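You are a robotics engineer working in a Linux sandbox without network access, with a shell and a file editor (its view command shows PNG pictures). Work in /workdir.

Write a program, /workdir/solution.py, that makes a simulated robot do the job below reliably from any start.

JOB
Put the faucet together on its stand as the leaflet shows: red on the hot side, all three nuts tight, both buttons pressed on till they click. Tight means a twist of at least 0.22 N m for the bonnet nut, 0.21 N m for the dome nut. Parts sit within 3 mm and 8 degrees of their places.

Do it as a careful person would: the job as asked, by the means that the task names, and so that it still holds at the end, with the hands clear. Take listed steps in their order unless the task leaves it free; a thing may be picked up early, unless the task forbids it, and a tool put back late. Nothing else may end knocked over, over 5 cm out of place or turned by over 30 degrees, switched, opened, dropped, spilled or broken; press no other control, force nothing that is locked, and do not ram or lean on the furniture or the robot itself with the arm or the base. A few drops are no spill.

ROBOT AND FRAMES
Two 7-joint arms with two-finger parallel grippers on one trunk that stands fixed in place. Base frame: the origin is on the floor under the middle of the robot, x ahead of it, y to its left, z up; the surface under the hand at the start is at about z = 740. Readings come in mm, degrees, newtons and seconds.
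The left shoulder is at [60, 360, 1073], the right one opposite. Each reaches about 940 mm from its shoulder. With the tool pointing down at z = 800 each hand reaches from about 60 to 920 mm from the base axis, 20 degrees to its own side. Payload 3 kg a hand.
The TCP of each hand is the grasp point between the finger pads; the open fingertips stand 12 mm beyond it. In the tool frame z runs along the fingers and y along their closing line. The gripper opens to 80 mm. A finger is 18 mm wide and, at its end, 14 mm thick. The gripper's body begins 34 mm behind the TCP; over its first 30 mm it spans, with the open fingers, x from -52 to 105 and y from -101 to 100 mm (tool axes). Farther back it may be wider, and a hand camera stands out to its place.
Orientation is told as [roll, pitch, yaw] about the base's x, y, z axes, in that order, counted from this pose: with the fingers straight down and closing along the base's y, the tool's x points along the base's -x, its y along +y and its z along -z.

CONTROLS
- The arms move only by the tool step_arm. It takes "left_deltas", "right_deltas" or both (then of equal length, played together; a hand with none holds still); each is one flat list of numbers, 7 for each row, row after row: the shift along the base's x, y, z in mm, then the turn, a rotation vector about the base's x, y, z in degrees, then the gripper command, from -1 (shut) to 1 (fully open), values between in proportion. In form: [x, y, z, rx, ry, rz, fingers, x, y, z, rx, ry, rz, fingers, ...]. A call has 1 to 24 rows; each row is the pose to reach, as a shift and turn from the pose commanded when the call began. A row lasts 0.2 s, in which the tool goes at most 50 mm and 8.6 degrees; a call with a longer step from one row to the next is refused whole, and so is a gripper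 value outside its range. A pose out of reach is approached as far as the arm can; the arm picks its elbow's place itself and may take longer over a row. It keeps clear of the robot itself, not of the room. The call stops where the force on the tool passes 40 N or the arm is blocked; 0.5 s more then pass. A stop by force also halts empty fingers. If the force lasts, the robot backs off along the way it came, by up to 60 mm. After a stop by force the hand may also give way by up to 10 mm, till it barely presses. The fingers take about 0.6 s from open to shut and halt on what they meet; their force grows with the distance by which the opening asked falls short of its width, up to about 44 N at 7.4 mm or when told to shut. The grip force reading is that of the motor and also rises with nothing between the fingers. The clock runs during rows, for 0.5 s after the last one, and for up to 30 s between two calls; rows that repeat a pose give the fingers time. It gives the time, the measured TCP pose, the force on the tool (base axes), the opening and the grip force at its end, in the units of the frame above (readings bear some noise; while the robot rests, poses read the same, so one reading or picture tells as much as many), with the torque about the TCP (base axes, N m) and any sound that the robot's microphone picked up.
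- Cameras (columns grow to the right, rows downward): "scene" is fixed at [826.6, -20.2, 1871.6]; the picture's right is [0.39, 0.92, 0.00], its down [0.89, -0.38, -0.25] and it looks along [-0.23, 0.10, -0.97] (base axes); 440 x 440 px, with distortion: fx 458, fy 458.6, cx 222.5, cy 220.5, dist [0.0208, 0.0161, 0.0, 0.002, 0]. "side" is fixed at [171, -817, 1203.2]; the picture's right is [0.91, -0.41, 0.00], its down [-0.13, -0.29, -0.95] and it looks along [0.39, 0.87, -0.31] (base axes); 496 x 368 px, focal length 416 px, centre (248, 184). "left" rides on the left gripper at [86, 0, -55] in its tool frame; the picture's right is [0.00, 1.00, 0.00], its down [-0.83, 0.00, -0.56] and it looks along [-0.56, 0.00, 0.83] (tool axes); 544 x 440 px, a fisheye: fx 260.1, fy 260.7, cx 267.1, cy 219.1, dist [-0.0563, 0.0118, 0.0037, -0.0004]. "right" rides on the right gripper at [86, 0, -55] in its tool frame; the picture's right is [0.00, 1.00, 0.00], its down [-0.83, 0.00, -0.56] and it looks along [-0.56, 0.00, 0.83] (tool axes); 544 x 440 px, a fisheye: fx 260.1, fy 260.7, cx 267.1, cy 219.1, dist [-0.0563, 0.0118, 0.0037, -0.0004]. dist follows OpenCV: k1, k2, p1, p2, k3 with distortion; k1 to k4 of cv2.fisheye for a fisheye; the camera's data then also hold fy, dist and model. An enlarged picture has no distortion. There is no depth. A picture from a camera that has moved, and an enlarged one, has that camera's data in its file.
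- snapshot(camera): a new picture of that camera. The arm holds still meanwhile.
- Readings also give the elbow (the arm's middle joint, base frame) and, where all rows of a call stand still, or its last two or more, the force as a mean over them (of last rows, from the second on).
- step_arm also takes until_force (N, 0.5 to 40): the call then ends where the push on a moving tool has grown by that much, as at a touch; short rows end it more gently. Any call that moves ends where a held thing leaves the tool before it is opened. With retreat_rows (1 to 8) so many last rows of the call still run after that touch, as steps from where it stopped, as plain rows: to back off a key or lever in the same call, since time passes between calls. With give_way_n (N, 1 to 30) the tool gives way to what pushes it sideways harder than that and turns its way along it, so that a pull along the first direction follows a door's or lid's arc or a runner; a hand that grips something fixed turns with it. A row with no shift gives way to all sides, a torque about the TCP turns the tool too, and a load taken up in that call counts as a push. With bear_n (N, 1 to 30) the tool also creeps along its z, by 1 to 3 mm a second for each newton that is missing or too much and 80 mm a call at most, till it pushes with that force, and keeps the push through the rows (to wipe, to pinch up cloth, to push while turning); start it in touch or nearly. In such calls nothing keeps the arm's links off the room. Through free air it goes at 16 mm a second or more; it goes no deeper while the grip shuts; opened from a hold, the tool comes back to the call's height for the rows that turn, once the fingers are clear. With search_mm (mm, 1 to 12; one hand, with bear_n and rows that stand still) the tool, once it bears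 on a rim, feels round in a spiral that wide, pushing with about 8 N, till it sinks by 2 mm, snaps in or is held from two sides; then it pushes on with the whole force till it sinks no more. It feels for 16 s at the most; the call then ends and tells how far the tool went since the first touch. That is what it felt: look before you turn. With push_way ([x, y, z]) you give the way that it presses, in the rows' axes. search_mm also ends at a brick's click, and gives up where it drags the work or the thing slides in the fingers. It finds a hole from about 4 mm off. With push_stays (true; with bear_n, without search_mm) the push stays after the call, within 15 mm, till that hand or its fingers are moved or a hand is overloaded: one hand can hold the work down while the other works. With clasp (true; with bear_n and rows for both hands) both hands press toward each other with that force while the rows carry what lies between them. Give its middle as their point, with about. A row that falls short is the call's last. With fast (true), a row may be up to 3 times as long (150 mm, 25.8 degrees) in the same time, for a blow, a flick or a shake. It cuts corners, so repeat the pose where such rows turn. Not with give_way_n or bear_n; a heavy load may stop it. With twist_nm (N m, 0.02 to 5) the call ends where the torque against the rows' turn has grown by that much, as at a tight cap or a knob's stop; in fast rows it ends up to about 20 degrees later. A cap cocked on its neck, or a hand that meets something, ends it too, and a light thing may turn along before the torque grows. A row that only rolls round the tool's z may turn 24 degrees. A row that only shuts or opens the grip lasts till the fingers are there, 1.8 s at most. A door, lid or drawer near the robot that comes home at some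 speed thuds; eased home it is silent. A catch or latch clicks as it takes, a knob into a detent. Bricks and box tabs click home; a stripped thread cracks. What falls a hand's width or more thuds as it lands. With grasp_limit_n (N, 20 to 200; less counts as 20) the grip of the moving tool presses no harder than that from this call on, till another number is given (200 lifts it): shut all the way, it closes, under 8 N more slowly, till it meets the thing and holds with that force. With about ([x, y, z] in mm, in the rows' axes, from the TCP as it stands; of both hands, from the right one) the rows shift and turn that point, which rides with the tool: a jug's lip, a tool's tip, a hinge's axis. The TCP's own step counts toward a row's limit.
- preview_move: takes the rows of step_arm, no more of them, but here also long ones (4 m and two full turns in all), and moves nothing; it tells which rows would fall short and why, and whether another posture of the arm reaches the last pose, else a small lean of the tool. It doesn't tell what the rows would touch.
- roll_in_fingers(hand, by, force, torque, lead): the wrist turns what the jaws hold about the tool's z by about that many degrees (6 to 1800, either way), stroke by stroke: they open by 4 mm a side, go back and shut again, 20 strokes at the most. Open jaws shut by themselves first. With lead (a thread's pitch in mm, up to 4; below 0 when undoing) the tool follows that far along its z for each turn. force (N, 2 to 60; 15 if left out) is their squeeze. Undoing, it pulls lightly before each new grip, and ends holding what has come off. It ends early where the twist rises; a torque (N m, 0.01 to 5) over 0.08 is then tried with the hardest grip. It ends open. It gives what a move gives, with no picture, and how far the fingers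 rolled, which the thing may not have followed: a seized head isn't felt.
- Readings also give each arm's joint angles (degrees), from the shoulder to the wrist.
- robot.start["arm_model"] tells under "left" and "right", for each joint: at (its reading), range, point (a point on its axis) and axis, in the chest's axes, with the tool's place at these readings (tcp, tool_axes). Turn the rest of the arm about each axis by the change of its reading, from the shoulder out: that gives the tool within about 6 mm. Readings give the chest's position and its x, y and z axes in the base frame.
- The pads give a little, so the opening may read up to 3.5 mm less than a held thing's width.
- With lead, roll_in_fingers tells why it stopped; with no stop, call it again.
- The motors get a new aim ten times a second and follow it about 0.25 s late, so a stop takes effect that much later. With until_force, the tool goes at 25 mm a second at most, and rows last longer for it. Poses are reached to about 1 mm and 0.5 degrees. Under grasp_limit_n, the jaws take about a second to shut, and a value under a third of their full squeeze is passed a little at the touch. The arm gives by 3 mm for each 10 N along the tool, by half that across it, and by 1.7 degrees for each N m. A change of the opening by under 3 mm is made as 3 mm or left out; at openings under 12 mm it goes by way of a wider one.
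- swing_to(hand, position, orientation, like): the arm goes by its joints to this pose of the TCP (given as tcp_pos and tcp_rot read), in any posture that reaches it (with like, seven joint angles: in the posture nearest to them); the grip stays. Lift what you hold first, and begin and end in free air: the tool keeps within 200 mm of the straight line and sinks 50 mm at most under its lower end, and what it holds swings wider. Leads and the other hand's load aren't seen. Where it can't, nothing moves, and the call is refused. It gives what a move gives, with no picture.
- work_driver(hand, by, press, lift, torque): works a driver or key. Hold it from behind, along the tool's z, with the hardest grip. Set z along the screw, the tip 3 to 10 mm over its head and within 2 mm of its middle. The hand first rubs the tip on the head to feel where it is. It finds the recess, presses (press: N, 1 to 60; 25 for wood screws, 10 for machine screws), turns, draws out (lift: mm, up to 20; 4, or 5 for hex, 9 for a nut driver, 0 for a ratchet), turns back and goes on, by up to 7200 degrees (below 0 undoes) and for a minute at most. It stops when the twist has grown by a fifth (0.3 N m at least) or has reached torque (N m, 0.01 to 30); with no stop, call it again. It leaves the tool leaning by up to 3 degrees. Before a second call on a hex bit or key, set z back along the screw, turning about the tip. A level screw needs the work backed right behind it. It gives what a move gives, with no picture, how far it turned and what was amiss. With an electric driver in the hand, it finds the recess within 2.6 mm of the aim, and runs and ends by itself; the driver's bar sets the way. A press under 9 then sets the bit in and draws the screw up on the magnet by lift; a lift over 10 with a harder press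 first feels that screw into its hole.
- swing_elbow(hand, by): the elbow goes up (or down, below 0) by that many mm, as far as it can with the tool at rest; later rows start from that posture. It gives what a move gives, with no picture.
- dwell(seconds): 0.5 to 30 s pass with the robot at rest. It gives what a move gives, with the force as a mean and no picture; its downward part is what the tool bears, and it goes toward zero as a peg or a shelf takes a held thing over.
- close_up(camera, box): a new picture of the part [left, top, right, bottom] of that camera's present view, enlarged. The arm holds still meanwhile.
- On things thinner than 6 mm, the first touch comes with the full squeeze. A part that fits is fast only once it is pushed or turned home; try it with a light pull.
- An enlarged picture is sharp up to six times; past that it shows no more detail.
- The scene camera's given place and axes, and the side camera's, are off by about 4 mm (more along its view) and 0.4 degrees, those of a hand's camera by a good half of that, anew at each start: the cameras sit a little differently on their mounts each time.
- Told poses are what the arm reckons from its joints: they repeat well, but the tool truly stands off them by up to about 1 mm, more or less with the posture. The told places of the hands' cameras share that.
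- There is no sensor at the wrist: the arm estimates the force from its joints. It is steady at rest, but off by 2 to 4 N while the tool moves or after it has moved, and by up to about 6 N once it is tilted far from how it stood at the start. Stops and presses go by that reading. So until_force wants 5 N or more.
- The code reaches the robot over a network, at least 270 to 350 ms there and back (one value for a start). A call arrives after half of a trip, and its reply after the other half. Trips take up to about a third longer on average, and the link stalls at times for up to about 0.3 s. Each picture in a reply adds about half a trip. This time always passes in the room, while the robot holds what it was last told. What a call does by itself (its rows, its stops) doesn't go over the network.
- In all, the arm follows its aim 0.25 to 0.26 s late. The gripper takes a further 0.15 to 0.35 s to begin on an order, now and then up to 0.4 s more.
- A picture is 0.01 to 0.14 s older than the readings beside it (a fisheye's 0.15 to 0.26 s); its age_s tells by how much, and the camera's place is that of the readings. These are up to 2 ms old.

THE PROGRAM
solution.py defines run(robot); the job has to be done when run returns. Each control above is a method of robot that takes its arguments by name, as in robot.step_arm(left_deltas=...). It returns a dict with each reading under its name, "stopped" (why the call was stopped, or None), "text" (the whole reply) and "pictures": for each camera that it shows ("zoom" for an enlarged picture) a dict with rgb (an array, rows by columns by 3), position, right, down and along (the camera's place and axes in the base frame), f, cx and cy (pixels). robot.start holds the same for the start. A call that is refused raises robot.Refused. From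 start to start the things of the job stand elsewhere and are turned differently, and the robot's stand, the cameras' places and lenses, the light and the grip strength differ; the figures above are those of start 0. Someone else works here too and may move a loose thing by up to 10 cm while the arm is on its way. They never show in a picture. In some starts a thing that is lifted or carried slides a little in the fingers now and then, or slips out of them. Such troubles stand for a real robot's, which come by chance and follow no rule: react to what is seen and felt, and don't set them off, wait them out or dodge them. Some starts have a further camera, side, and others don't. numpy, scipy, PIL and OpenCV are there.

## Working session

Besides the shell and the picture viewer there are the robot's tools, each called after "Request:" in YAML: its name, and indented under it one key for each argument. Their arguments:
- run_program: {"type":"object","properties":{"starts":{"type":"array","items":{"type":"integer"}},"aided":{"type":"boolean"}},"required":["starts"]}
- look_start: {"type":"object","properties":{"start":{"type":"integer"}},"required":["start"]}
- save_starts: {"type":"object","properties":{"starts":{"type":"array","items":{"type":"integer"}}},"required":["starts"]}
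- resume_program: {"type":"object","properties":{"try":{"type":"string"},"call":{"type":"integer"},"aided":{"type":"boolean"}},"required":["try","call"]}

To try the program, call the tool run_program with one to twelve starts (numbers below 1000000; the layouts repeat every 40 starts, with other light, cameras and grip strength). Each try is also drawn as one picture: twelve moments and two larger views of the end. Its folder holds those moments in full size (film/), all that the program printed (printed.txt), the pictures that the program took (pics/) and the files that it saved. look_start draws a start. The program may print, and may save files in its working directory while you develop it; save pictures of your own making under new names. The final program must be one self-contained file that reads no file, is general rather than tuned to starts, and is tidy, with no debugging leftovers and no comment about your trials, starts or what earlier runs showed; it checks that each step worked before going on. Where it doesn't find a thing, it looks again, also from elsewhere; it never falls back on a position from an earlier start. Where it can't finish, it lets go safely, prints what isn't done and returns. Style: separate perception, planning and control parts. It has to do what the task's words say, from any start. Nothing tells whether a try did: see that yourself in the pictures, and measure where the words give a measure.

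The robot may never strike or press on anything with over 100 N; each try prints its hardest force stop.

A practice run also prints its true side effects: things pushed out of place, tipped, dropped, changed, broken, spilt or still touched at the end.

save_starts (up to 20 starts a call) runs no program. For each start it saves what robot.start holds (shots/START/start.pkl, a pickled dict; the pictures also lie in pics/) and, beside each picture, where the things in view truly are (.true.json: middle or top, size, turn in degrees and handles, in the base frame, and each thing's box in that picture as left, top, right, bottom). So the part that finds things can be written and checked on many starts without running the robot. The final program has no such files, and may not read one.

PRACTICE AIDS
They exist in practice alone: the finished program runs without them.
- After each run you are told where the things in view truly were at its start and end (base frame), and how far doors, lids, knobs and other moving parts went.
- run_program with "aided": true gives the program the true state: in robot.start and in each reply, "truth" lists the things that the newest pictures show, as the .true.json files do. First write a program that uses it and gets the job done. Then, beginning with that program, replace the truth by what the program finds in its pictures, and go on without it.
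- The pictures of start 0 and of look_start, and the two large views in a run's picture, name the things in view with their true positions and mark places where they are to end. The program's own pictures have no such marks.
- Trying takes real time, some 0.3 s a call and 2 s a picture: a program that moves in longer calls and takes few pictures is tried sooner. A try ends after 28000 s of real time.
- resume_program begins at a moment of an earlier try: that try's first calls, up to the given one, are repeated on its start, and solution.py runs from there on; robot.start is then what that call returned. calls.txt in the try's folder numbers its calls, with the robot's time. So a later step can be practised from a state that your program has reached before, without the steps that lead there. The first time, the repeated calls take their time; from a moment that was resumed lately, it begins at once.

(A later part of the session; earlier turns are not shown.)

```bash
cd /workdir/dev; cat p3_perception.py | tail -n +421; sed -n 283,308p p4_planning.py
```

```text
            leaning = fit(rested(leaning), views, level, screens, reach)
        if shape.part.round:        # its x stays level
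            axis, level_way = leaning.pose[:3, 2], unit(np.cross(Z, leaning.pose[:3, 2]))
            leaning.pose = frame(leaning.position, np.stack([level_way, np.cross(axis, level_way), axis], 1))
        if not fits or leaning.score > fits[0].score + LEAN_MARGIN[shape is SPOUT]:
            fits = [leaning]
    if shape.paint:
        fits[0].score *= ramp(paint_score(fits[0], views, screens), 0.0, 0.45)
    return fits[0]


def settle(guesses, views, screens=(), spread=6):
    """The best fit that lies near one of the guesses."""
    slid = [slide_onto_edges(guess, views, grid(X, Y, spread, 1.2), screens) for guess in guesses]
    slid.sort(key=lambda thing: -thing.score)
    return max((refit(thing, views, screens) for thing in slid[:4]), key=lambda thing: thing.score)


def relocate(thing, views, screens, doubtful):
    """A lying part fitted anew to close views; if it is doubtful, also as it would look had it fallen otherwise."""
    if thing.shape is ROD:
        return fit(thing, views, [1.5, 1.5, 0, 2, 2, 0], screens, reach=4)
    fits = [refit(thing, views, screens), settle(variants(thing), views, screens, 4)]
    fits += [settle(variants(laid(shape, thing.middle)), views, screens, 11)
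             for shape in looks_of(thing.shape.part) if doubtful and shape is not thing.shape]
    return max(fits, key=lambda other: other.score - 0.06 * (other.pose[:3, 2] @ thing.pose[:3, 2] < 0.8))


def refit_held(thing, tool, view, screens):
    """A held part fitted to a view, after it may have slid between the pads.

    A round one is taken to slide only straight down: one view tells too little of its distance and its tilt.
    """
    closing = tool[:3, 1]
    down = unit(closing * closing[2] - Z)
    pivot = frame(tool[:3, 3], np.stack([np.cross(closing, down), closing, down], 1))
    is_round = thing.shape.part.round
    probe = Thing(ROD_KNOB if thing.shape.part is ROD else thing.shape, thing.pose)
    across = np.arange(-60, 60.1, 1.5) if thing.shape in (GASKET, PLATE) else np.zeros(1)
    shifts = (across[:, None, None] * pivot[:3, 0] + np.arange(-6, 15, 0.75)[:, None] * down).reshape(-1, 3)
    fits = [fit(guess, [view], [0.1, 0.5, 1.5, 0, 0, 0], screens, pivot=pivot)
            for guess in (probe, slide_onto_edges(probe, [view], shifts, screens))]
    if not is_round:
        fits = [fit(guess, [view], [2, 0.3, 2, 0.5, 4, 0.5], screens, pivot=pivot) for guess in fits]
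    best = fits[int(fits[1].score > fits[0].score + 0.12)]
    pose = shifted(thing.pose, down * (down @ (best.position - thing.position))) if is_round else best.pose
    return Thing(thing.shape, pose, best.score)


def shows_seat(view, mouth):
    """Whether a valve holds a seat: then its mouth looks black, else brass or brown."""
    return sample(view.colours['black'], view.project(carry(mouth, band(1, 9, 0)))[0][None]).mean() > 0.4


def find_offered(thing, hand, view):
    """A part in the other hand, between whose pads it may have sagged or slid."""
    sagged = [Thing(thing.shape, hand.pose @ frame(rotation=turn(Y * angle)) @ inverse(hand.pose) @ thing.pose)
              for angle in range(-16, 17, 4)]
    shifts = grid(hand.pose[:3, 0], hand.pose[:3, 2], 15, 1.25)
    slid = sorted((slide_onto_edges(guess, [view], shifts, [hand]) for guess in sagged), key=lambda guess: -guess.score)
    return max((fit(guess, [view], [2, 1, 2, 2, 2, 2], [hand], pivot=hand.pose) for guess in slid[:4]),
               key=lambda guess: guess.score)


def find_tip(rod, tool, view, screens):
    """The held rod, turned about the fingers till its tip lies where the view shows its edges to end."""
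    tip, past = (Trace(view, Thing(shape, rod.pose), screens) for shape in (ROD_TIP, PAST_ROD_TIP))
    if len(tip.own) < 18 or not len(past.own):
        return rod
    shifts = grid(np.cross(tool[:3, 1], rod.pose[:3, 2]), tool[:3, 1] / 3, 10, 0.33)
    support = tip.support(shifts) / len(tip.own) - 0.5 * past.support(shifts) / len(past.own)
    shift = shifts[np.argmax(support - 0.015 * np.linalg.norm(shifts, axis=1))]
    swing = turn_between(rod.position - tool[:3, 3], rod.position + shift - tool[:3, 3])
    return Thing(rod.shape, frame(tool[:3, 3], swing) @ frame(-tool[:3, 3]) @ rod.pose, rod.score)


def overlap(a, b):
    return max(np.mean(b.distance(a.skin) < -1), np.mean(a.distance(b.skin) < -1)) > 0.15


def supported(thing, others):
    """Whether a thing lies on the table or touches one of the others."""
    skin = thing.skin
    gap = min(other.distance(skin).min() for other in others)
    return gap < 5 or skin[:, 2].max() < TABLE_Z + 45


def paint_scores(thing, shifts, turns, views):
    """How well the views' colours suit a thing after each of many shifts and turns about its middle."""
    scores = np.zeros(len(shifts))
    for colour, weight, points in thing.shape.paint:
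        arms = carry(thing.pose, points[::len(points) // 45 + 1]) - thing.middle
        points = thing.middle + shifts[:, None] + arms @ turns.transpose(0, 2, 1)
        pixels = [view.project(points)[0] for view in views]
        seen = np.array([view.margin(spots) > 1 for view, spots in zip(views, pixels)])
        values = np.array([sample(view.colours[colour], spots) for view, spots in zip(views, pixels)])
        scores += weight * (values * seen).sum((0, 2)) / np.maximum(seen.sum((0, 2)), 1.5 * len(arms))
        scores -= np.maximum(TABLE_Z - points[..., 2].min(1), 0) / 50 * (weight > 0)
    return scores


def drift_onto_colours(guess, views):
    """A long thing, shifted and turned till its colours agree best with those of the views.

    Many turns and slopes try their luck by random steps; the worse ones drop out as the steps get shorter.
    """
    random = np.random.default_rng(0)
    turns = np.array([turn(Z * yaw) @ turn(guess.pose[:3, 0] * slope) for yaw in range(0, 360, 15) for slope in (-28, 0, 28)])
    shifts = np.zeros((len(turns), 3))
    for spread, count in zip(np.geomspace(13, 1.5, 16), np.geomspace(72, 3, 16).astype(int)):
        steps = random.normal(0, spread, (2, 1200 // count, len(turns), 3))
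        steps[:, 0] = 0
        shifts, turns = shifts + steps[0], turn(steps[1].reshape(-1, 3)).reshape(-1, *turns.shape) @ turns
        scores = paint_scores(guess, shifts.reshape(-1, 3), turns.reshape(-1, 3, 3), views).reshape(len(shifts), -1)
        lines = np.argsort(-scores.max(0))[:count]
        shifts, turns = (array[scores.argmax(0)[lines], lines] for array in (shifts, turns))
    return Thing(guess.shape, shifted(about_middle(guess, turns[0]).pose, shifts[0]))


def slanting_fits(shape, mosaic, known):
    """Fits of a long thing that may lie anyhow on or against others."""
    fits = []
    for height in (10, 35, 60, 85):
        for guess in mosaic.candidates(shape, 2, known, TABLE_Z + height, shape.span - 14):
            views = facing(mosaic.views, guess, 6)
            if len(views) > 1:
                thing = drift_onto_colours(guess, views)
                turned = [thing] + [about_middle(thing, turn(thing.pose[:3, 2] * 180))] * (shape in (GASKET, PLATE))
                fits += [refit(fit(other, views, [6, 6, 6, 8, 8, 6], known, 6), views, known) for other in turned]
    return [thing for thing in fits if supported(thing, known)]


def level_fits(shape, count, mosaic, known, floor=TABLE_Z, leeway=np.inf):
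    """Fits of a thing at so many of its likeliest places on a floor."""
    return [settle(variants(guess), facing(mosaic.views, guess), known)
            for guess in mosaic.candidates(shape, count, known, floor, leeway)]


def stray_fits(part, count, mosaic, known):
    """Fits of a part that may lie any way up, also on or against known things."""
    flat = [thing for thing in known if thing.shape in (STAND, HOLDER, RACK, GASKET, PLATE)]
    floors = {round(carry(thing.pose, thing.shape.solids[0].high)[2]) for thing in flat}
    fits = []
    for shape in looks_of(part):
        fits += level_fits(shape, count, mosaic, known)
        if shape.leans:
            fits += slanting_fits(shape, mosaic, known)
        else:
            fits += [thing for floor in floors for thing in level_fits(shape, 2, mosaic, known, floor, 0)]
    return fits


class Scene:
    """What is known to be on the table."""

    def __init__(self):
        self.stand = {}         # its pose as each hand sees it
        self.furniture = []     # the leaflet, the rack and the rod's holder
        self.loose = []         # the parts that lie about
        self.built = []         # the parts on the stand, in its frame
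        self.refuted = []       # parts that a close look did not find where they were thought to be
        self.upset = False      # whether a part has been lost, so that it or others may have fallen over

    def things(self, side, without=None, built=None):
        """All things but one, as a hand sees them, with all or so many of the parts on the stand."""
        stand = self.stand[side]
        faucet = [Thing(STAND, stand)] + [Thing(part.shape, stand @ part.pose) for part in self.built[:built]]
        return [thing for thing in faucet + self.furniture + self.loose if thing is not without]

    def around(self, side, thing, span=150):
        """The other things that may hide one."""
        return [other for other in self.things(side, thing) if other.distance(thing.middle) < span]

    def lying(self, part):
        return [thing for thing in self.loose if thing.shape.part is part]

    def missing(self):
        """The parts whose places aren't known, with their numbers."""
        known = [thing.shape.part for thing in self.loose + self.built]
        return {shape: number - known.count(shape) for shape, number in LOOSE_PARTS.items()
                if number > known.count(shape)}

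    def admit(self, side, fits, least):
        """Take the best of the fits for missing parts, if they are good and clear of known things."""
        def merit(thing):
            return thing.score - 0.12 * sum(other.shape is thing.shape and apart(other.pose, thing.pose) < 12
                                            for other in self.refuted)

        for thing in sorted(fits, key=merit, reverse=True):
            if thing.score > least and thing.shape.part in self.missing() \
                    and not any(overlap(thing, other) for other in self.things(side)):
                self.loose.append(thing)

    def unexplained(self, side, views):
        return Mosaic([view.ignoring(self.things(side)) for view in views])

    def find_furniture(self, side, mosaic):
        for shape in LEAFLET, RACK, HOLDER:
            old = [thing for thing in self.furniture if thing.shape is shape]
            known = [thing for thing in self.things(side) if thing.shape not in (shape, ROD)]
            fits = [refit(thing, facing(mosaic.views, thing), known) for thing in old]
            fits += [thing for thing in level_fits(shape, 4, mosaic, known)
                     if thing.score > 0.25 and not any(overlap(thing, other) for other in known)]
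            self.furniture = [thing for thing in self.furniture if thing not in old]
            self.furniture += sorted(fits, key=lambda thing: thing.score)[-1:]

    def take_stock(self, side, views):
        """Forget the parts that the views don't bear out; find the furniture, and the parts that lie upright."""
        self.upset, mosaic = bool(self.loose or self.built), Mosaic(views)
        self.loose = [thing for thing in self.loose if thing.shape is ROD
                      or refit(thing, facing(views, thing), self.around(side, thing)).score > 0.38]
        if GASKET in self.missing():
            self.admit(side, level_fits(GASKET, 4, mosaic, self.things(side), TABLE_Z + RACK.height), 0.3)
        self.find_furniture(side, mosaic)
        self.find_upright(side, views, 0.5 if self.upset else 0.3)

    def find_upright(self, side, views, least):
        mosaic, known = self.unexplained(side, views), self.things(side)
        self.admit(side, [thing for part, count in self.missing().items() if part is not ROD
                          for thing in level_fits(part, count + 3, mosaic, known)], least)

    def find_strays(self, side, views):
        mosaic, known = self.unexplained(side, views), self.things(side)
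        self.admit(side, [thing for part, count in self.missing().items()
                          for thing in stray_fits(part, count + 3, mosaic, known) if mosaic.covers(thing)], 0.3)

    def expect_rod(self):
        """The thin rod doesn't show from afar while it stands in its holder."""
        if ROD in self.missing():
            self.loose += [Thing(ROD, holder.pose @ frame(ROD_SOCKET)) for holder in self.furniture
                           if holder.shape is HOLDER]

    def review(self, side, view):
        """Forget the parts that a view shows to be gone, and look in it for the missing ones."""
        count = len(self.loose)
        for thing in [thing for thing in self.loose if thing.shape is not ROD]:
            others = self.around(side, thing)
            spots = carry(thing.pose, thing.shape.paint[0][2][::7])
            if view.shows(spots, 15).all() and view.hidden(spots, others).mean() < 0.2:
                if refit(thing, [view], others).score < 0.2 and settle([thing], [view], others).score < 0.25:
                    self.loose.remove(thing)
        if len(self.loose) < count:
            self.find_upright(side, [view], 0.45)


        tool = thing.pose @ grasp.pose
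        for play in (12, 5) if grasp.play == 12 else [grasp.play]:
            clearance, blocker = obstacles.clearance(Thing(gripper(grasp.width + play), tool))
            if clearance > 4:
                break
        if crowding(clearance) == np.inf:
            blockers.append(blocker)
        elif lowest_point(tool, grasp.width + play) > TABLE_Z - 1 and not obstacles.meet(reach.limbs(tool)):
            cost = costs[index] + crowding(clearance) + (play < 12) + 2 * obstacles.hide(tool, tool[:3, 3] - Z * 5)
            rated = sorted([*rated, Grasp(grasp.pose, grasp.width, cost, play)], key=lambda other: other.cost)
    return rated, blockers


def tool_cost(reach, tool, opening, obstacles, room=0.0):
    """How awkward it is to come down to a pose, and to twist by room degrees either way there."""
    cost = max(reach.cost(tool, room), reach.cost(shifted(tool, Z * 100), room))
    if cost == np.inf or lowest_point(tool, opening) < TABLE_Z - 1 or obstacles.meet(reach.limbs(tool)):
        return np.inf
    hands = [Thing(gripper(opening), shifted(tool, Z) @ frame(rotation=turn(Z * twist))) for twist in {-room, 0, room}]
    return cost + crowding(min(obstacles.clearance(hand)[0] for hand in hands) + 1.5)


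def ways_to_rest(shape, grasp):
    """(cost, pose) in which a part can be let go over the table's origin with the hand clear of it, the best first.

    A part may be let go a little high or tilted. Failing all else, it is let go with the tool upright.
```

```bash
cd /workdir/dev; cat p5_control.py; cat p2_shapes.py
```

```text
# ========================================================================= control

MOST_ROWS = 24
PARK_Z = 1060.0
SWING_ROOM = 110.0          # how far over its travel height the hand is for a swing
MOST_WINDING = 110.0        # of the first and third joints
GIVE_PER_TORQUE = 1.7       # degrees for each N m


class Trouble(Exception):
    """Something didn't go as it should."""


class Shortfall(Trouble):
    """An arm didn't get to a pose."""


class Link:
    """The robot, with its newest readings."""

    def __init__(self, robot):
        self.robot, self.readings = robot, dict(robot.start)
        self.clicks = 0         # how many it has heard

    def call(self, name, **arguments):
        try:
            reply = getattr(self.robot, name)(**arguments)
        except self.robot.Refused as refusal:
            log('  refused', str(refusal)[:300])
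            raise Trouble(f'{name} was refused: {refusal}') from refusal
        self.readings.update(reply)
        self.clicks += any(line.startswith('heard') and ('snap' in line or 'click' in line)
                           for line in reply['text'].splitlines())
        return reply


class Arm:
    """One arm with its gripper and its camera."""

    def __init__(self, link, side):
        self.link, self.side = link, side
        self.outward = 1 if side == 'left' else -1
        self.reach, self.camera = Reach(link.readings, side), Camera()
        self.aim = self.pose            # the pose last asked for
        self.commanded = self.pose      # the pose that the robot counts its rows from
        self.fingers = 1.0              # the gripper's command
        self.load, self.width = None, 0.0       # the thing in the fingers, in the tool frame, and its width there
        picture = link.readings['pictures'][side]
        self.lens = {key: picture[key] for key in ('f', 'cx', 'cy', 'dist')}
        self.picture_size = np.array(picture['rgb'].shape[1::-1])
        self.eye = inverse(self.pose) @ pose_of_picture(picture)

    def reading(self, name):
        return np.array(self.link.readings[f'{self.side}_{name}'])

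    @property
    def pose(self):
        angles = Rotation.from_euler('xyz', self.reading('tcp_rot'), degrees=True)
        return frame(self.reading('tcp_pos'), angles.as_matrix() @ TOOL_DOWN)

    @property
    def opening(self):
        return float(self.reading('opening'))

    @property
    def hand(self):
        return Thing(gripper(self.opening), self.pose)

    @property
    def held(self):
        return Thing(self.load.shape, self.pose @ self.load.pose)

    @property
    def wound(self):
        """Whether the first and third joints have wound up against each other."""
        return np.abs(self.reading('joint angles')[[0, 2]]).max() > MOST_WINDING

    def rows(self, poses):
        origin = self.commanded
        return [float(number) for pose in poses for number in
                (*(pose - origin)[:3, 3], *rotvec_of(pose[:3, :3] @ origin[:3, :3].T), self.fingers)]

    def follow(self, poses, **options):
        """Go through the poses, a row each; tells why the arm stopped, if it did."""
        for first in range(0, len(poses), MOST_ROWS - 4):
            part = poses[first:first + MOST_ROWS - 4]
            reply = self.link.call('step_arm', **{f'{self.side}_deltas': self.rows(part)}, **options)
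            short = 'out of reach' in reply['text'] and np.linalg.norm((self.pose - part[-1])[:3, 3]) > 8
            self.aim = self.commanded = self.pose if reply['stopped'] or short else part[-1]
            if reply['stopped']:
                return reply['stopped']
            if short:
                log('  short', extra(reply)[:150], self.reading('joint angles'))
                raise Shortfall(f'the {self.side} arm can not reach a pose')
        return None

    def move(self, *goals, step=45.0):
        """Go straight to each goal in turn, through free air."""
        for way in (goals, goals[-1:]):
            poses = [self.aim]
            for goal in way:
                poses += self.reach.route(poses[-1], goal, step)
            stopped = self.follow(poses[1:])
            if stopped:
                raise Trouble(f'the {self.side} arm was stopped: {stopped}')
            if self.settle():
                return
            if np.linalg.norm((self.pose - goals[-1])[:3, 3]) > 15:
                break
        self.aim = self.pose
        raise Shortfall(f'the {self.side} arm fell short of a pose')

    def settle(self):
        """In free air: allow for how far the arm stands off its aim; tells whether that is little."""
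        shift, twist = (self.pose - self.aim)[:3, 3], rotvec_of(self.pose[:3, :3] @ self.aim[:3, :3].T)
        arrived = np.linalg.norm(shift) < 2.5 and np.linalg.norm(twist) < 2
        share = 0.6 if arrived else 1.0
        arrived or log('  off', shift, twist)
        self.commanded = frame(self.aim[:3, 3] + share * shift, turn(share * twist) @ self.aim[:3, :3])
        if not arrived:
            self.aim = self.commanded
        return arrived

    def unwind(self):
        """If the arm is wound up: go high up and swing back to the usual posture."""
        if not self.wound:
            return
        height = travel_height(self.aim, self.load) + SWING_ROOM
        for _ in range(12):         # at a joint's end it gets there only bit by bit
            if self.aim[2, 3] < height - 1:
                with suppress(Shortfall):
                    self.move(at_height(self.aim, height), step=20)
        joints = self.reading('joint angles')
        like = [wrap(joints[0] + joints[2]), joints[1] * np.sign(np.cos(np.radians(joints[2]))), 0, *joints[3:]]
        for shift in (0, 0, 40), (-60, 0, 40), (-60, 80 * self.outward, 0), (-140, 40 * self.outward, 80):
            if self.wound and self.aim[2, 3] > height - 40:
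                with suppress(Trouble):
                    self.link.call('swing_to', hand=self.side, position=(self.reading('tcp_pos') + shift).tolist(),
                                   orientation=self.reading('tcp_rot').tolist(), like=[float(angle) for angle in like])
                    self.aim = self.commanded = self.pose
                log('  unwound', joints, self.reading('joint angles'))

    def travel(self, goal):
        """Go up, over everything on the table, and down to a goal."""
        height = max(travel_height(self.aim, self.load), travel_height(goal, self.load))
        over = at_height(goal, max(height, goal[2, 3]))
        try:
            self.move(*[at_height(self.aim, height)] * bool(self.aim[2, 3] < height), over)
        except Shortfall:
            if not self.wound:
                raise
        self.unwind()
        if self.aim[2, 3] < height - 5:
            raise Shortfall(f'the {self.side} arm can not get up')
        for pose in over, goal:
            if not np.allclose(self.aim, pose, atol=0.01):
                self.move(pose)

    def park(self):
        rest = tool_pose((380, 520 * self.outward, PARK_Z))
        if np.linalg.norm(self.aim - rest) > 10:
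            self.travel(rest)

    def feel(self, shift, force=8.0, step=2.0):
        """Move by a shift till something is touched; tells whether something was."""
        start = self.aim
        stopped = self.follow(self.reach.route(start, shifted(start, shift), step), until_force=force)
        if stopped and 'line' in stopped:
            way = unit(shift)
            self.aim = self.commanded = shifted(start, way * (way @ (self.pose - start)[:3, 3]))
        return bool(stopped)

    def drive(self, tool, force):
        """Push the tool straight down to a pose, as far as a force takes it; tells how far it fell short."""
        rest = self.reading('force')[2]
        for _ in range(int((self.pose - tool)[2, 3] / 8) + 8):
            miss, spare = (tool - self.pose)[:3, 3], force - (self.reading('force')[2] - rest)
            if miss[2] > -0.5 or spare < 1:
                break
            depth = max(miss[2], -10 if spare > 5 else -0.4 * spare)
            lead = (self.aim - tool)[:2, 3]
            aside = np.clip(lead + np.clip(0.7 * miss[:2], -0.8, 0.8), -1.8, 1.8) - lead
            if self.feel(np.append(aside, depth), max(5.0, spare), 1.5):
                break
        log('    drive', (self.pose - tool)[:3, 3], self.reading('force'))
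        self.relax()
        return (self.pose - tool)[2, 3]

    def wiggle(self, tool, radius):
        """Bear down on something while going round a pose and twisting; tells how far above the pose that ends."""
        centre = at_height(tool, self.pose[2, 3] - 13)
        rounds = [frame(centre[:3, 3] + turn(Z * 45 * k) @ X * radius, turn(Z * radius / 2 * np.sin(k)) @ tool[:3, :3])
                  for k in range(16)]
        self.follow([*self.reach.route(self.aim, centre, 4.5), *rounds, centre])
        log('    wiggled', radius, (self.pose - tool)[:3, 3], self.reading('force'))
        self.relax()
        return (self.pose - tool)[2, 3]

    def relax(self):
        """Stop pushing."""
        if np.linalg.norm((self.pose - self.aim)[:3, 3]) > 1:
            self.follow([frame(self.pose[:3, 3], self.aim[:3, :3])])

    def twist(self):
        """How hard a turn about the tool's z is resisted: by the torque, and by how far the arm gives."""
        lag = rotvec_of(self.pose[:3, :3].T @ self.aim[:3, :3])[2]
        return (-self.reading('wrist_torque') @ self.pose[:3, 2] + lag / GIVE_PER_TORQUE) / 2

    def set_opening(self, width):
        """The fingers go to this opening during the next move."""
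        self.fingers = float(np.clip(width / 40 - 1, -1, 1))

    def open(self, width):
        self.set_opening(width)
        self.load = None
        self.follow([self.aim])

    def shut(self, force=200.0):
        self.set_opening(0)
        self.follow([self.aim], grasp_limit_n=force)

    def grip(self, thing, width):
        """Shut the fingers on a thing."""
        self.shut()
        self.width = width
        if not self.holds():
            raise Trouble(f'the fingers missed the {thing.shape.name}')

    def holds(self):
        return self.fingers == -1 and self.width - 4.5 < self.opening < self.width + 2.5

    def rise(self):
        """Go straight up to where the hand is clear of everything."""
        self.relax()
        self.unwind()
        height = travel_height(self.aim, self.load)
        if self.aim[2, 3] < height:
            self.move(at_height(self.aim, height), step=20)

    def close_up(self, box):
        box = np.clip(np.rint(box), 0, np.tile(self.picture_size, 2)).astype(int)
        reply = self.link.call('close_up', camera=self.side, box=box.tolist())
        return View(reply['pictures']['zoom'], self.camera, self.hand)

    def look(self, point, span):
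        """A view of what lies within a span of a point."""
        ray = carry(inverse(self.pose @ self.eye), point)
        angle = np.arctan2(np.hypot(*ray[:2]), ray[2])
        bent = angle * (1 + np.dot(self.lens['dist'], angle ** np.array([2, 4, 6, 8])))
        centre = np.array([self.lens['cx'], self.lens['cy']]) + self.lens['f'] * bent * unit(ray[:2])
        half = self.lens['f'] * np.clip(np.arctan2(span, np.linalg.norm(ray)), 0.15, 0.7)
        centre = np.clip(centre, half, self.picture_size - half)
        return self.close_up([*(centre - half), *(centre + half)])


# ========================================================================== shapes

TABLE_Z = 740.0
DECK_HEIGHT = 50.0
VALVE_Y, VALVE_TOP, POST_TOP, ROD_X = 51.0, 30.0, 75.0, 22.0


@dataclass(eq=False)
class Shape:
    """A rigid thing in its own frame: z is up and 0 at its foot."""
    name: str
    solids: list
    edges: list = field(default_factory=list)      # sharp edges, as points and tangents
    barrels: list = field(default_factory=list)    # cylinders whose sides show as edges
    paint: list = field(default_factory=list)      # (colour, weight, points); below 0: not that colour
    period: float = 0.0                            # the range of turns that look different; 0 if round
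    rests: tuple = (frame(),)                      # its poses when it lies at the table's origin
    spacing: float = 4.0                           # of the points that stand for its surface
    leans: bool = False                            # it is long enough to lie half on something else
    tumbled_from: 'Shape' = None                   # the part of which this is the look when it has fallen over

    @property
    def part(self):
        return self.tumbled_from or self

    @property
    def round(self):
        """Whether it hardly matters how it is turned about its z."""
        return self.period <= 90

    @cached_property
    def skin(self):
        return np.vstack([solid.skin(self.spacing) for solid in self.solids])

    @cached_property
    def middle(self):
        """The middle of its main colour, else of its body."""
        points = self.paint[0][2] if self.paint else self.skin
        return (points.min(0) + points.max(0)) / 2

    @cached_property
    def height(self):
        return self.skin[:, 2].max()

    @cached_property
    def radius(self):
        return np.linalg.norm(self.skin[:, :2], axis=1).max()

    @cached_property
    def span(self):
        """How far round its middle a picture of it should reach."""
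        return np.abs(self.skin - self.middle).max() + 14

    def distance(self, points):
        return np.min([solid.distance(points) for solid in self.solids], axis=0)

    def outline(self, eye):
        curves = self.edges + [edge for barrel in self.barrels for edge in barrel.outline(eye)]
        return np.vstack([curve[0] for curve in curves]), np.vstack([curve[1] for curve in curves])


def upright(radius, low, high, x=0.0, y=0.0):
    return Cylinder((x, y, low), (x, y, high), radius)


def disc_paint(colour, inner, outer, z):
    return [(colour, 1.0, band(inner + 1.5, outer - 1.5, z)), (colour, -1.0, band(outer + 4, outer + 7, z))]


def make_stand():
    """Its origin is where the post meets the deck; the hot side is +y and the spout points to -x."""
    valves = [upright(13.8, 0, VALVE_TOP, y=y) for y in (VALVE_Y, -VALVE_Y)]
    hot, cold = (-40.5, -29.7, 34.2, 67.9, 0), (-40.5, -29.7, -67.9, -34.2, 0)
    deck = (-42.2, 46, -100, 100, 0)
    blank = patch(*deck, spacing=5)
    return Shape(
        'stand',
        [Box((-42.2, -100, -10), (46, 100, 0)), Box((-35, -90, -46), (39, 90, -10)),
         Box((-52, -115, -50), (52, 115, -45)), upright(7.9, 0, 63), upright(5, 63, POST_TOP), *valves],
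        rectangle(*deck) + rectangle(*hot, 2) + rectangle(*cold, 2),
        [upright(7.8, 14, 58)] + [upright(13.75, 13, 27, y=y) for y in (VALVE_Y, -VALVE_Y)],
        [('white', 0.6, blank[(np.abs(blank[:, 0] - 2) > 22) | (np.abs(blank[:, 1]) > 75)]),
         ('white', -0.6, border(*deck)), ('red', 0.25, patch(*hot)), ('blue', 0.25, patch(*cold)),
         ('brass', 0.2, np.vstack([band(1, 9, 0, y=y) for y in (VALVE_Y, 0, -VALVE_Y)]))],
        360, (frame(Z * DECK_HEIGHT),))


def make_strip(name, colour, thickness, ribs=()):
    """The gasket and the deck plate: the origin is the middle hole, and the small hole lies at +x."""
    holes = [(14.7, 0, VALVE_Y), (14.7, 0, -VALVE_Y), (8.7, 0, 0), (4.0, ROD_X, 0)]
    outer = (-24, 31, -83, 83, thickness)
    face = patch(-22, 30, -78, 79, thickness)
    for radius, x, y in holes:
        face = face[np.hypot(face[:, 0] - x, face[:, 1] - y) > radius + 1.5]
    return Shape(
        name, [Box((-24, -83, 0), (31, 83, thickness)), *ribs],
        rectangle(*outer, corner=16) + [circle(r, thickness, x, y, 32 if r > 5 else 20) for r, x, y in holes],
        [], [(colour, 1.0, face), (colour, -0.5, border(*outer)),
             (colour, -0.5, np.vstack([band(1, 10, thickness, y=y) for y in (VALVE_Y, -VALVE_Y)]))],
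        360, leans=True)


def make_cartridge(colour):
    return Shape(
        colour + ' cartridge', [upright(9.9, 0, 20), upright(4, 20, 59)],
        [circle(9.8, 19.3), circle(3.9, 58.2, count=16)],
        [upright(9.9, 9, 19), upright(4, 24, 57)], disc_paint(colour, 2.5, 10, 16))


def make_button(colour):
    return Shape(colour + ' button', [upright(10.9, 0, 9.3), upright(9.4, 9.3, 11)],
                 [circle(9.4, 11), circle(10.9, 9.3), circle(10.9, 4.8), circle(10.9, 0)],
                 [upright(10.9, 1, 9)], disc_paint(colour, -0.5, 11, 9))


def make_spout():
    """Its origin is under the hub; the outlet is at -x and the lift rod's guide at +x."""
    bends = [(-13, 0, 29.3), (-60, 0, 50.5), (-95, 0, 55.7), (-105, 0, 38)]
    tubes = [Cylinder(a, b, 9.8) for a, b in zip(bends, bends[1:])]
    solids = [upright(15, 0, 49), upright(7.5, 0, 19, ROD_X), *tubes]
    plane = patch(-130, 45, -15, 85, 0, 2.0)[:, [0, 2, 1]]
    gap = np.min([solid.distance(plane) for solid in solids], axis=0)
    rests = tuple(frame(Z * 15, turn(Y * -3.3) @ turn(X * way)) for way in (90, -90))
    return Shape(
        'spout', solids, [circle(15, 0), circle(15, 49), circle(8.1, 49, count=24),
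                          circle(7.5, 0, ROD_X, count=16), circle(7.5, 19, ROD_X, count=16)],
        solids, [('pale', 1.0, plane[gap < -3]), ('pale', -1.0, plane[(gap > 3) & (gap < 9)])], 360, rests, leans=True)


STAND = make_stand()
GASKET = make_strip('gasket', 'black', 3)
PLATE = make_strip('deck plate', 'pale', 9, [Box((18, y - 1.5, 9), (30, y + 1.5, 14)) for y in (-10, 10)])
SEAT = Shape('valve seat', [upright(9.9, 0, 10)], [circle(9.8, 9.7), circle(9.8, 0.3), circle(4.9, 10, count=20)],
             [upright(9.9, 1, 9)], disc_paint('black', 3, 10, 6))
CARTRIDGES = {colour: make_cartridge(colour) for colour in ('red', 'blue')}
BONNET = Shape('bonnet nut', [upright(17, 0, 16)],
               [circle(18, 15.7, count=72, lobes=12, depth=1.2), circle(5.3, 15.7, count=24)],
               [], disc_paint('brass', 6, 17, 16), 30)
SPOUT = make_spout()
DOME = Shape('dome nut', [upright(14, 0, 14.8), upright(11, 14.8, 18)],
             [circle(11, 18), circle(14, 14.8), circle(13.8, 0)], [], disc_paint('pale', -0.5, 13, 16))
SLEEVE = Shape('trim sleeve', [upright(22.4, 0, 30)], [circle(22.2, 29.8, count=60), circle(5.3, 30, count=24)],
               [], disc_paint('pale', 6, 22, 30))
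HANDLE = Shape('handle', [upright(20.5, 0, 24)],
               [circle(21, 23.8, count=64, lobes=8, depth=1.2), circle(4.5, 24, count=24)],
               [], disc_paint('pale', 5, 20, 24), 45)
BUTTONS = {colour: make_button(colour) for colour in ('red', 'blue')}
ROD = Shape('lift rod', [upright(2.6, 0, 100.7), upright(7.3, 100.7, 113.5), upright(5.5, 113.5, 116)],
            [circle(2.6, 0), circle(7.3, 100.7), circle(7.3, 113.5), circle(5.5, 116)],
            [upright(2.6, 2, 98), upright(7.3, 102, 113)])
ROD_KNOB = Shape('rod knob', ROD.solids, ROD.edges[1:], ROD.barrels[1:])
ROD_TIP = Shape('rod tip', ROD.solids, [circle(2.6, 0, count=24)], [upright(2.6, 0.5, 14)])
PAST_ROD_TIP = Shape('past the rod tip', ROD.solids, [], [upright(2.6, -14, -3)])
ROD_SOCKET = np.array([55.0, 0.0, 12.0])
HOLDER = Shape('rod holder', [Box((-75, -30, 0), (75, 30, 10)), upright(12, 10, 38, ROD_SOCKET[0]),
                              upright(7, 10, 33, -20.5)],
               [*rectangle(-75, 75, -30, 30, 10), circle(12, 38, ROD_SOCKET[0]), circle(7, 33, -20.5)], [],
               [('dark', 1.0, patch(-74, 75, -29, 30, 10)), ('dark', -1.0, border(-75, 75, -30, 30, 10))], 360)
RACK = Shape('rack', [Box((-75, -50, 0), (75, 50, 6))] + [Box((-75, y - 5, 6), (75, y + 5, 18)) for y in (-30, 30)],
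             rectangle(-75, 75, -50, 50, 6) + [edge for y in (-30, 30) for edge in rectangle(-75, 75, y - 5, y + 5, 18)],
             [], [('brass', 1.0, patch(-74, 75, -49, 50, 8)), ('brass', -1.0, border(-75, 75, -50, 50, 8))], 180)
LEAFLET = Shape('leaflet', [Box((0, -210, 0), (4, 210, 300))],
                [line((0, -210, 0), (0, 210, 0), 8)] + [line((0, y, 0), (0, y, 90)) for y in (-210, 210)], [],
                [('white', 1.0, patch(2, 14, -205, 205, 0)[:, [2, 1, 0]]),
                 ('white', -0.7, patch(-28, -6, -205, 205, 0)[:, [2, 1, 0]]),
                 ('white', -0.3, np.vstack([patch(2, 14, y, y + 24, 0) for y in (-240, 216)])[:, [2, 1, 0]])],
                120, (frame(Z * 2, turn(Y * 35)),), spacing=12)      # it faces the robot

LOOSE_PARTS = {GASKET: 1, PLATE: 1, SEAT: 2, CARTRIDGES['red']: 1, CARTRIDGES['blue']: 1, BONNET: 2, SPOUT: 1,
               DOME: 1, SLEEVE: 2, HANDLE: 2, BUTTONS['red']: 1, BUTTONS['blue']: 1, ROD: 1}

# The edges that show at a round part's foot, and its colour.
FEET = {SEAT: ([circle(4.9, 0, count=20)], 'black'),
        BONNET: ([circle(18, 0.3, count=72, lobes=12, depth=1.2), circle(14.7, 0, count=48)], 'brass'),
        DOME: ([circle(14, 0), circle(5, 0, count=24)], 'pale'),
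        SLEEVE: ([circle(22.2, 0.2, count=60), circle(20, 0, count=60)], 'pale'),
        HANDLE: ([circle(21, 0.2, count=64, lobes=8, depth=1.2), circle(4.5, 0, count=24)], 'pale'),
        ROD: ([], 'glinting'), **{shape: ([circle(9.8, 0.3)], colour) for colour, shape in CARTRIDGES.items()},
        **{shape: ([circle(4.3, 0, count=30)], colour) for colour, shape in BUTTONS.items()}}


def on_its_side(shape):
    foot, colour = FEET[shape]
    plane = patch(-shape.radius - 9, shape.radius + 9, -9, shape.height + 9, 0, 1.0)[:, [0, 2, 1]]
    gap, stem = shape.distance(plane), (plane[:, 2] > 20) & (shape in CARTRIDGES.values())
    paint = [(colour, 1.0, plane[(gap < -1.2) & ~stem]), (colour, -1.0, plane[(gap > 3) & (gap < 7)])]
    if stem.any():
        paint = [(colour, 0.6, paint[0][2]), ('brass', 0.6, plane[(gap < -1.2) & stem]), paint[1]]
    rest = frame(Z * 2.6, turn(X * 87.3)) if shape is ROD else frame(Z * shape.radius, turn(X * 90))
    return replace(shape, edges=shape.edges + foot, barrels=shape.solids, paint=paint, period=360, rests=(rest,),
                   leans=shape is ROD, tumbled_from=shape)


def upside_down(shape):
    foot, colour = FEET[shape]
    return replace(shape, edges=foot + [circle(10.9, 0)] * (shape in BUTTONS.values()), barrels=[],
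                   paint=disc_paint(colour, 4, shape.radius, 2), rests=(frame(Z * shape.height, turn(X * 180)),),
                   tumbled_from=shape)


ON_ITS_SIDE = {shape: on_its_side(shape) for shape in FEET}
UPSIDE_DOWN = {shape: upside_down(shape) for shape in (BONNET, DOME, SLEEVE, *BUTTONS.values())}
EITHER_WAY_UP = (SEAT, HANDLE)


def looks_of(part):
    """The shapes that a part may show on the table."""
    return [part] * (part is not ROD) + [forms[part] for forms in (ON_ITS_SIDE, UPSIDE_DOWN) if part in forms]


@dataclass(eq=False)
class Thing:
    shape: Shape
    pose: np.ndarray
    score: float = 0.0

    @property
    def position(self):
        return self.pose[:3, 3]

    @property
    def skin(self):
        return carry(self.pose, self.shape.skin)

    @property
    def middle(self):
        return carry(self.pose, self.shape.middle)

    def distance(self, points):
        return self.shape.distance(carry(inverse(self.pose), points))


FINGERTIP = 12.0
PALM = [Box((-20, -101, -62), (20, 101, -35)), Box((-29, -102, -112), (29, 102, -62)),
        Box((-53, -15, -86), (-28, 15, -45)), Box((73, -16, -88), (111, 16, -49)), Box((28, -8, -102), (76, 8, -70)),
        upright(55, -260, -112)]


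def gripper(opening):
    """The hand's shape in the tool frame."""
    fingers = []
    for way in (1, -1):
        for width, inner, outer, back, front in ((9, 0, 14.5, -9, FINGERTIP), (10.5, 6, 21, -18, -9),
                                                 (11, 10, 27, -36, -18)):
            near, far = sorted(way * (opening / 2 + y) for y in (inner, outer))
            fingers.append(Box((-width, near, back), (width, far, front)))
    return Shape('gripper', fingers + PALM)
```

```bash
cd /workdir/dev; cat off.py; cat rv.py; cat summ.sh; cat rep.sh; cat harness.py; cat xdrop.py; ls ../runs/058_start54 | head -30
```

```text
from viz import *
import lib,pickle,glob,data
np.set_printoptions(precision=2,suppress=True,linewidth=200)
def nm(sh): return sh.name + ('' if sh.tumbled_from is None else '/up' if sh.round else '/side')
SHAPES = {nm(s): s for s in [STAND, HOLDER, RACK, LEAFLET, *LOOSE_PARTS, *ON_ITS_SIDE.values(), *UPSIDE_DOWN.values()]}
class U(pickle.Unpickler):
    def persistent_load(s,k): return None if k=='link' else getattr(lib,k[6:]) if k.startswith('class ') else SHAPES[k]
def ck(run,name):
    n,d,more=U(open(glob.glob('/workdir/runs/%s*/ck_%s_*.pkl'%(run,name))[0],'rb')).load()
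    job=Job.__new__(Job); job.__dict__.update(d); job.scene.__dict__.setdefault('refuted',[]); job.planner=Planner(job.scene,{a.side:a.reach for a in job.arms}); return job,more
def short(a): return '%s@%s y%.1f t%.1f s%.2f'%(nm(a.shape),a.position.round(1),heading(a.pose[:,0]),tilt_of(a.pose),a.score) if isinstance(a,Thing) else str(a)[:200]
lib.log=lambda *a,**k: print(*map(short,a))
Thing.__repr__=short
def mkscene(s):
    st,fu,lo=pickle.load(open('/workdir/dev/scenes.pkl','rb'))[s]; S=Scene(); S.stand={'left':st,'right':st}; S.furniture=[Thing(SHAPES[n],p) for n,p in fu]; S.loose=[Thing(SHAPES[n],p) for n,p in lo]
    return S,Planner(S,{a.side:a.reach for a in ck('031','cartridges')[0].arms})
def plot(S,mark=(),size=640,more=()):
    im=np.full((size,size,3),255,np.uint8); k=size/1000
    pts=[(t.skin,(255,0,0) if t in mark else (0,0,255) if t in more else None) for t in [*S.things('right'),*more]]
    for sk,c in pts:
        for p in sk[np.argsort(sk[:,2])]:
            g=int(np.clip(200-(p[2]-740)*1.6,0,200)); cv2.circle(im,(int((500-p[1])*k),int((1200-p[0])*k)),1,c or (g,g,g),-1)
    return im
from off import *
import json,re
def pic(run,n):
    calls=[int(l.split()[0]) for l in open('/workdir/runs/%s/replies.txt'%run,errors='ignore') if ' close_up ' in l]
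    f=sorted(glob.glob('/workdir/runs/%s/pics/*_zoom.json'%run),key=lambda x:int(x.split('/')[-1].split('_')[0]))[calls.index(n)]
    j={k:np.array(v) if isinstance(v,list) else v for k,v in json.load(open(f)).items()}; j['rgb']=np.array(Image.open(f.replace('.json','.png')).convert('RGB')); return j
def state(run,n,side):
    last=None
    for l in open('/workdir/runs/%s/replies.txt'%run,errors='ignore'):
        m=re.match(r'(\d+) (?:step_arm|swing_to) (.) .*-> (\[.*?\]) (\[.*?\]) F.*? o([\d.]+) ',l)
        if m and int(m[1])<=n and m[2]==side[0]: last=m
    return frame(eval(last[3]),Rotation.from_euler('xyz',eval(last[4]),degrees=True).as_matrix()@TOOL_DOWN),float(last[5])
def view(job,run,n,side):
    pose,o=state(run,n,side); return View(pic(run,n),job.arm(side).camera,Thing(gripper(o),pose))
def survey_of(run):
    """Rebuild the first survey of a run."""
    job,_=ck('046_start10','step1'); S=Scene(); job.scene=S; job.planner=Planner(S,{a.side:a.reach for a in job.arms})
    for a in job.arms: a.camera=Camera()
    cu=[(int(l.split()[0]),'left' if l.split()[2]=='l' else 'right') for l in open('/workdir/runs/%s/replies.txt'%run,errors='ignore') if ' close_up ' in l]
    V=[view(job,run,n,s) for n,s in cu[:8]]
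    for a,vs in zip(job.arms,(V[:4],V[4:])): a.camera.table_colour=np.median([v.rgb[::4,::4] for v in vs],axis=(0,1,2))
    guess=Mosaic(V).candidates(STAND,1)[0]
    ends=[int(m) for m in re.findall(r'\[(\d+)\] calibrated',open('/workdir/runs/%s/printed.txt'%run,errors='ignore').read())][:2]
    for arm,lo,hi in ((job.arms[1],cu[7][0],ends[0]),(job.arms[0],ends[0],ends[1])):
        vs=[view(job,run,n,s) for n,s in cu if lo<n<=hi]
        job.circle=lambda *a: vs; job.calibrate(arm,guess)
    del job.circle
    return job,V
def views_between(job,run,a,b):
    cu=[(int(l.split()[0]),'left' if l.split()[2]=='l' else 'right') for l in open('/workdir/runs/%s/replies.txt'%run,errors='ignore') if ' close_up ' in l]
    return [view(job,run,n,s) for n,s in cu if a<n<=b]
def around(V,p,half=110,size=320,z=None,n=4):
    vs=sorted([v for v in V if v.shows(np.array(p,float),25)],key=lambda v:np.linalg.norm(v.eye-p))[:n]
    return [ortho(v,frame(p,turn(Z*90)),half,size,step=1000) for v in vs]+[np.zeros((size,size,3),np.uint8)]*(n-len(vs))
#!/bin/bash
for d in /workdir/runs/$1_*; do echo "== $d"; grep -a "Trouble:\|Giving\|tight\|set down\|sank.*\[.*[12]\.[24]\|UNDONE\|heard\|off \|survey\|Error\|in hand.*ERR" $d/printed.txt | grep -av "heard: snap" | cut -c1-${2:-130} | uniq | head -${3:-25}; done
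#!/bin/bash
# rep.sh run_dir from to
awk -v a=$2 -v b=$3 '$1+0>=a && $1+0<=b && $2!="close_up"' /workdir/runs/$1/replies.txt | sed "s/step_arm //; s/ j\[[^]]*\]//; s/o(\([0-9.]*\), \[[^]]*\])/o\1/; s/stops so far[^|]*|\?//; s/'until_force'/uf/; s/'grasp_limit_n': 200.0/G/; s/stopped in row \([0-9]*\) ([a-z]* hand): the force on the tool changed.*/UF\1/; s/, /,/g; s/\.0\b//g" | cut -c1-${4:-150} | head -${5:-30}

# ---- dev harness
import pickle, io, base64, zlib, time
from PIL import Image
np.set_printoptions(precision=2, suppress=True, linewidth=200)
def nm(sh): return sh.name + ('' if sh.tumbled_from is None else '/up' if sh.round else '/side')
SHAPES = {nm(s): s for s in [STAND, HOLDER, RACK, LEAFLET, *LOOSE_PARTS, *ON_ITS_SIDE.values(), *UPSIDE_DOWN.values()]}
class Counted:
    def __init__(s, robot, n=0): s.r, s.n, s.start, s.Refused, s.last = robot, n, robot.start, robot.Refused, robot.start
    def __getattr__(s, k):
        def f(**a):
            r = getattr(s.r, k)(**a); s.n += 1; s.last = r
            try: note(s.n, k, a, r)
            except Exception as e: print('note failed', repr(e))
            return r
        return f
def note(n, k, a, r):
    with open('replies.txt', 'a') as fh:
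        h = 'left' if 'left_deltas' in a or 'left' in (a.get('camera'), a.get('hand')) else 'right'; d = a.get(h + '_deltas', [])
        opts = {x: round(float(y), 1) if isinstance(y, float) else y for x, y in a.items() if 'deltas' not in x and x != 'camera'}
        if k == 'close_up': fh.write('%d close_up %s\n   truth %s\n' % (n, h[0], [(t['name'], t['centre'], t['tilt']) for t in r.get('truth', []) if np.linalg.norm(np.subtract(t['centre'], r['pictures']['zoom']['position'])) < 200]))
        else: fh.write('%d %s %s rows%d %s %s -> %s %s F%s o%s j%s %s\n' % (n, k, h[0], len(d) // 7, np.round(d[-7:], 1).tolist(), opts, r.get(h + '_tcp_pos'), r.get(h + '_tcp_rot'), r.get(h + '_force'), r.get(h + '_opening'), np.round(r.get(h + '_joint angles', [])).astype(int).tolist(), extra(r)))
    if 'heard' in r.get('text', ''): print('   [%d]' % n, extra(r)[:80])
def extra(r):
    return ' | '.join(l[:260] for l in r['text'].split('\n') if not l.startswith(('clock', 'left_', 'right_', 'chest', 'left joints', 'right joints')))
ROBOT = None; SHOWN = [0]
def fmt(a):
    if isinstance(a, Thing): return '%s@%s y%.1f t%.1f s%.2f' % (nm(a.shape), a.position.round(1), heading(a.pose[:, 0]), tilt_of(a.pose), a.score)
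    if isinstance(a, (float, np.floating)): return '%.2f' % a
    return str(a)
def log(*a, show=None):
    print('[%d]' % ROBOT.n, *map(fmt, a))
    if show:
        view, things = show[:2]; im = view.rgb.astype(np.uint8).copy()
        for t in things:
            for u in Trace(view, t, show[2] if len(show) > 2 else ()).pixels: cv2.circle(im, tuple((u * 16).astype(int).tolist()), 12, (255, 0, 255), -1, cv2.LINE_AA, 4)
        Image.fromarray(im).save('v%03d.jpg' % ROBOT.n, quality=88)
class P(pickle.Pickler):
    def persistent_id(s, o):
        if isinstance(o, Shape): return nm(o)
        if isinstance(o, Link): return 'link'
        if isinstance(o, type) and o.__module__ == Link.__module__: return 'class ' + o.__name__
class U(pickle.Unpickler):
    def persistent_load(s, k): return s.link if k == 'link' else globals()[k[6:]] if k.startswith('class ') else SHAPES[k]
def save(job, name, **more):
    with open('ck_%s_%d.pkl' % (name, ROBOT.n), 'wb') as f: P(f).dump((ROBOT.n, {k: v for k, v in job.__dict__.items() if k != 'views'}, more))
    print('[%d] checkpoint %s' % (ROBOT.n, name))
def begin(robot):
    global ROBOT
    ROBOT = Counted(robot)
    if not CHECKPOINT: return Job(ROBOT), {}
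    u = U(io.BytesIO(base64.b64decode(CHECKPOINT))); u.link = Link(ROBOT); n, d, more = u.load()
    ROBOT.n = n; job = Job.__new__(Job); job.__dict__.update(d)
    job.planner = Planner(job.scene, {a.side: a.reach for a in job.arms})
    for a in job.arms: a.__dict__.setdefault('commanded', a.aim); a.__dict__.setdefault('width', 0)
    job.__dict__.setdefault('surveys', 1); job.scene.__dict__.setdefault('upset', False); job.scene.__dict__.setdefault('refuted', []); job.__dict__.setdefault('lost_at', None)
    return job, more
def state(arm, tag=''):
    r = ROBOT.last
    print('[%d]' % ROBOT.n, tag, 'F', arm.reading('force'), 'T', arm.reading('wrist_torque'), 'o', arm.opening, extra(r).replace("the force on the tool changed by as much as was asked; the commanded pose now lies on the row's line, as far along as the tool got", 'F'))
def side(job, name=None, half=70, up=35):
    p = SIDE; c = job.scene.stand['right'][:3, 3] + Z * up; q = carry(inverse(pose_of_picture(p)), c); u = np.array([p['cx'], p['cy']]) + p['f'] * q[:2] / q[2]; h = p['f'] * half / q[2]
    r = ROBOT.close_up(camera='side', box=[int(x) for x in (*(u - h), *(u + h))]); Image.fromarray(r['pictures']['zoom']['rgb']).save('s%03d.jpg' % ROBOT.n, quality=88)
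    print('[%d] side' % ROBOT.n, [(t['name'], t['centre'], t['yaw'], t['tilt'], t['foot_top_z']) for t in r.get('truth', []) if (name is None or name in t['name']) and np.hypot(t['centre'][0] - c[0], t['centre'][1] - c[1]) < 70])
SIDE = dict(position=np.array([171, -817, 1203.2]), right=np.array([0.91, -0.41, 0.00]), down=np.array([-0.13, -0.29, -0.95]), along=np.array([0.39, 0.87, -0.31]), f=416, cx=248, cy=184)
def rel(job, arm, t=''):
    r = inverse(job.scene.stand[arm.side]) @ (arm.held.pose if arm.load else arm.pose)
    state(arm, '%s h %s y%.1f' % (t, r[:3, 3], heading(r[:, 0])))
def go(job, arm, d, r=(0, 0, 0), **kw):
    arm.link.call('step_arm', **{arm.side + '_deltas': [float(v) for k in (.33, .66, 1, 1, 1) for v in (*(k * np.array(d)), *(k * np.array(r)), arm.fingers)]}, **kw); rel(job, arm, str(d))
    arm.aim = arm.commanded = frame(arm.commanded[:3, 3] + d, turn(np.array(r, float)) @ arm.commanded[:3, :3])
    if ROBOT.last['stopped']: arm.aim = arm.commanded = arm.pose

def fetch(job, step):
    arm = job.fetch(step); goal = job.hover(arm, step); job.align(arm, goal, step.entry + 1.5); return arm, goal
def leave(job, arm, step):
    arm.open(GRIPS[step.shape][1] + 7); side(job, step.shape.name.split()[-1]); arm.move(shifted(arm.aim, Z * 70)); job.scene.built.append(step.part)
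def near(arm, name, r=12):
    return [(t['centre'][2], t['yaw']) for t in ROBOT.last.get('truth', []) if name in t['name'] and np.hypot(*(t['centre'] - arm.pose[:3, 3])[:2]) < r]
TRUE = {'gasket': 'deck gasket', 'spout': 'faucet spout', 'handle': 'faucet handle', 'red button': 'red index button', 'blue button': 'blue index button'}
def error(th):
    c = [t for t in ROBOT.last.get('truth', []) if t['name'] == TRUE.get(th.shape.name, th.shape.name)]
    if not c: return ''
    lo, hi = th.shape.skin.min(0), th.shape.skin.max(0); m = carry(th.pose, (lo + hi) / 2); t = min(c, key=lambda t: np.linalg.norm(m - t['centre'])); d = m - t['centre']
    return '%s %s tilt %s' % ('ERR' if np.linalg.norm(d) > 3 and th.shape is not SPOUT else 'err', d.round(1), t['tilt'])
def check(job, step):
    if not job.scene.stand: return ''
    if step is None: return extra(ROBOT.last)[:300]
    return error(Thing(step.shape, job.scene.stand['right'] @ step.part.pose))
def resume(job):
    done = len(job.scene.built)
    try:
        for step in STEPS[done:]:
            job.attempt(job.carry_out, step); done += 1; save(job, 'step%d' % done)
    except Trouble as trouble: print('Giving up', trouble)
    job.attempt(job.withdraw); print('done', done)
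def run(robot):
    job, m = begin(robot)
    rng = np.random.default_rng(int(robot.start['right_tcp_pos'][0] * 10) + SEED)
    steps = set(rng.choice([0, 1, 4, 5, 6, 7, 10, 11], 4, replace=False).tolist()) | {8}
    if rng.random() < 0.5: steps.add(16)
    plan = {k: 'low' if rng.random() < 0.35 else 'high' for k in steps}
    print('inject', plan)
    fetch, pick, now = Job.fetch, Job.pick, [None]
    def new_fetch(self, step):
        now[0] = None
        try:
            now[0] = STEPS.index(step); return fetch(self, step)
        finally: now[0] = None
    def new_pick(self, errand):
        arm, k = pick(self, errand), now[0]
        if k in plan and arm.load.shape.part is STEPS[k].shape:
            step, how = STEPS[k], plan.pop(k)
            d = (self.scene.stand[arm.side] @ step.part.pose - arm.aim)[:3, 3] * (X + Y); dist = min(rng.uniform(0, 250), np.linalg.norm(d)) * (how == 'high')
            if how == 'high':
                try: arm.travel(shifted(at_height(arm.aim, travel_height(arm.aim, arm.load)), unit(d) * dist))
                except Shortfall: pass
            load = arm.load; arm.open(arm.opening + 8); arm.shut(); arm.load = load
            log('INJECTED', step.title, how, arm.pose[:3, 3], 'short of place by', np.linalg.norm(d) - dist); save(self, 'drop%d' % k)
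            if np.linalg.norm(d) - dist > 10 or k == 8: raise Trouble('injected drop')
        return arm
    Job.fetch, Job.pick = new_fetch, new_pick
    try:
        undone = job.assemble()
        try: job.attempt(job.withdraw)
        except Trouble: pass
        print(' ' * 4000); print('UNDONE', [s.title for s in undone][:2], 'clock', job.link.readings['clock'])
    except Exception as e:
        import traceback; print(traceback.format_exc()); print(' ' * 4000); print('CRASH', repr(e)[:200])
SEED = 1
calls.txt
ck_drop4_296.pkl
ck_step1_100.pkl
ck_step2_156.pkl
ck_step3_204.pkl
ck_step4_264.pkl
film
film.png
pics
printed.txt
replies.txt
solution.py
v053.jpg
v057.jpg
v111.jpg
v113.jpg
v117.jpg
v131.jpg
v135.jpg
v168.jpg
v172.jpg
v179.jpg
v188.jpg
v214.jpg
v216.jpg
v220.jpg
v236.jpg
v240.jpg
v292.jpg
v335.jpg
```

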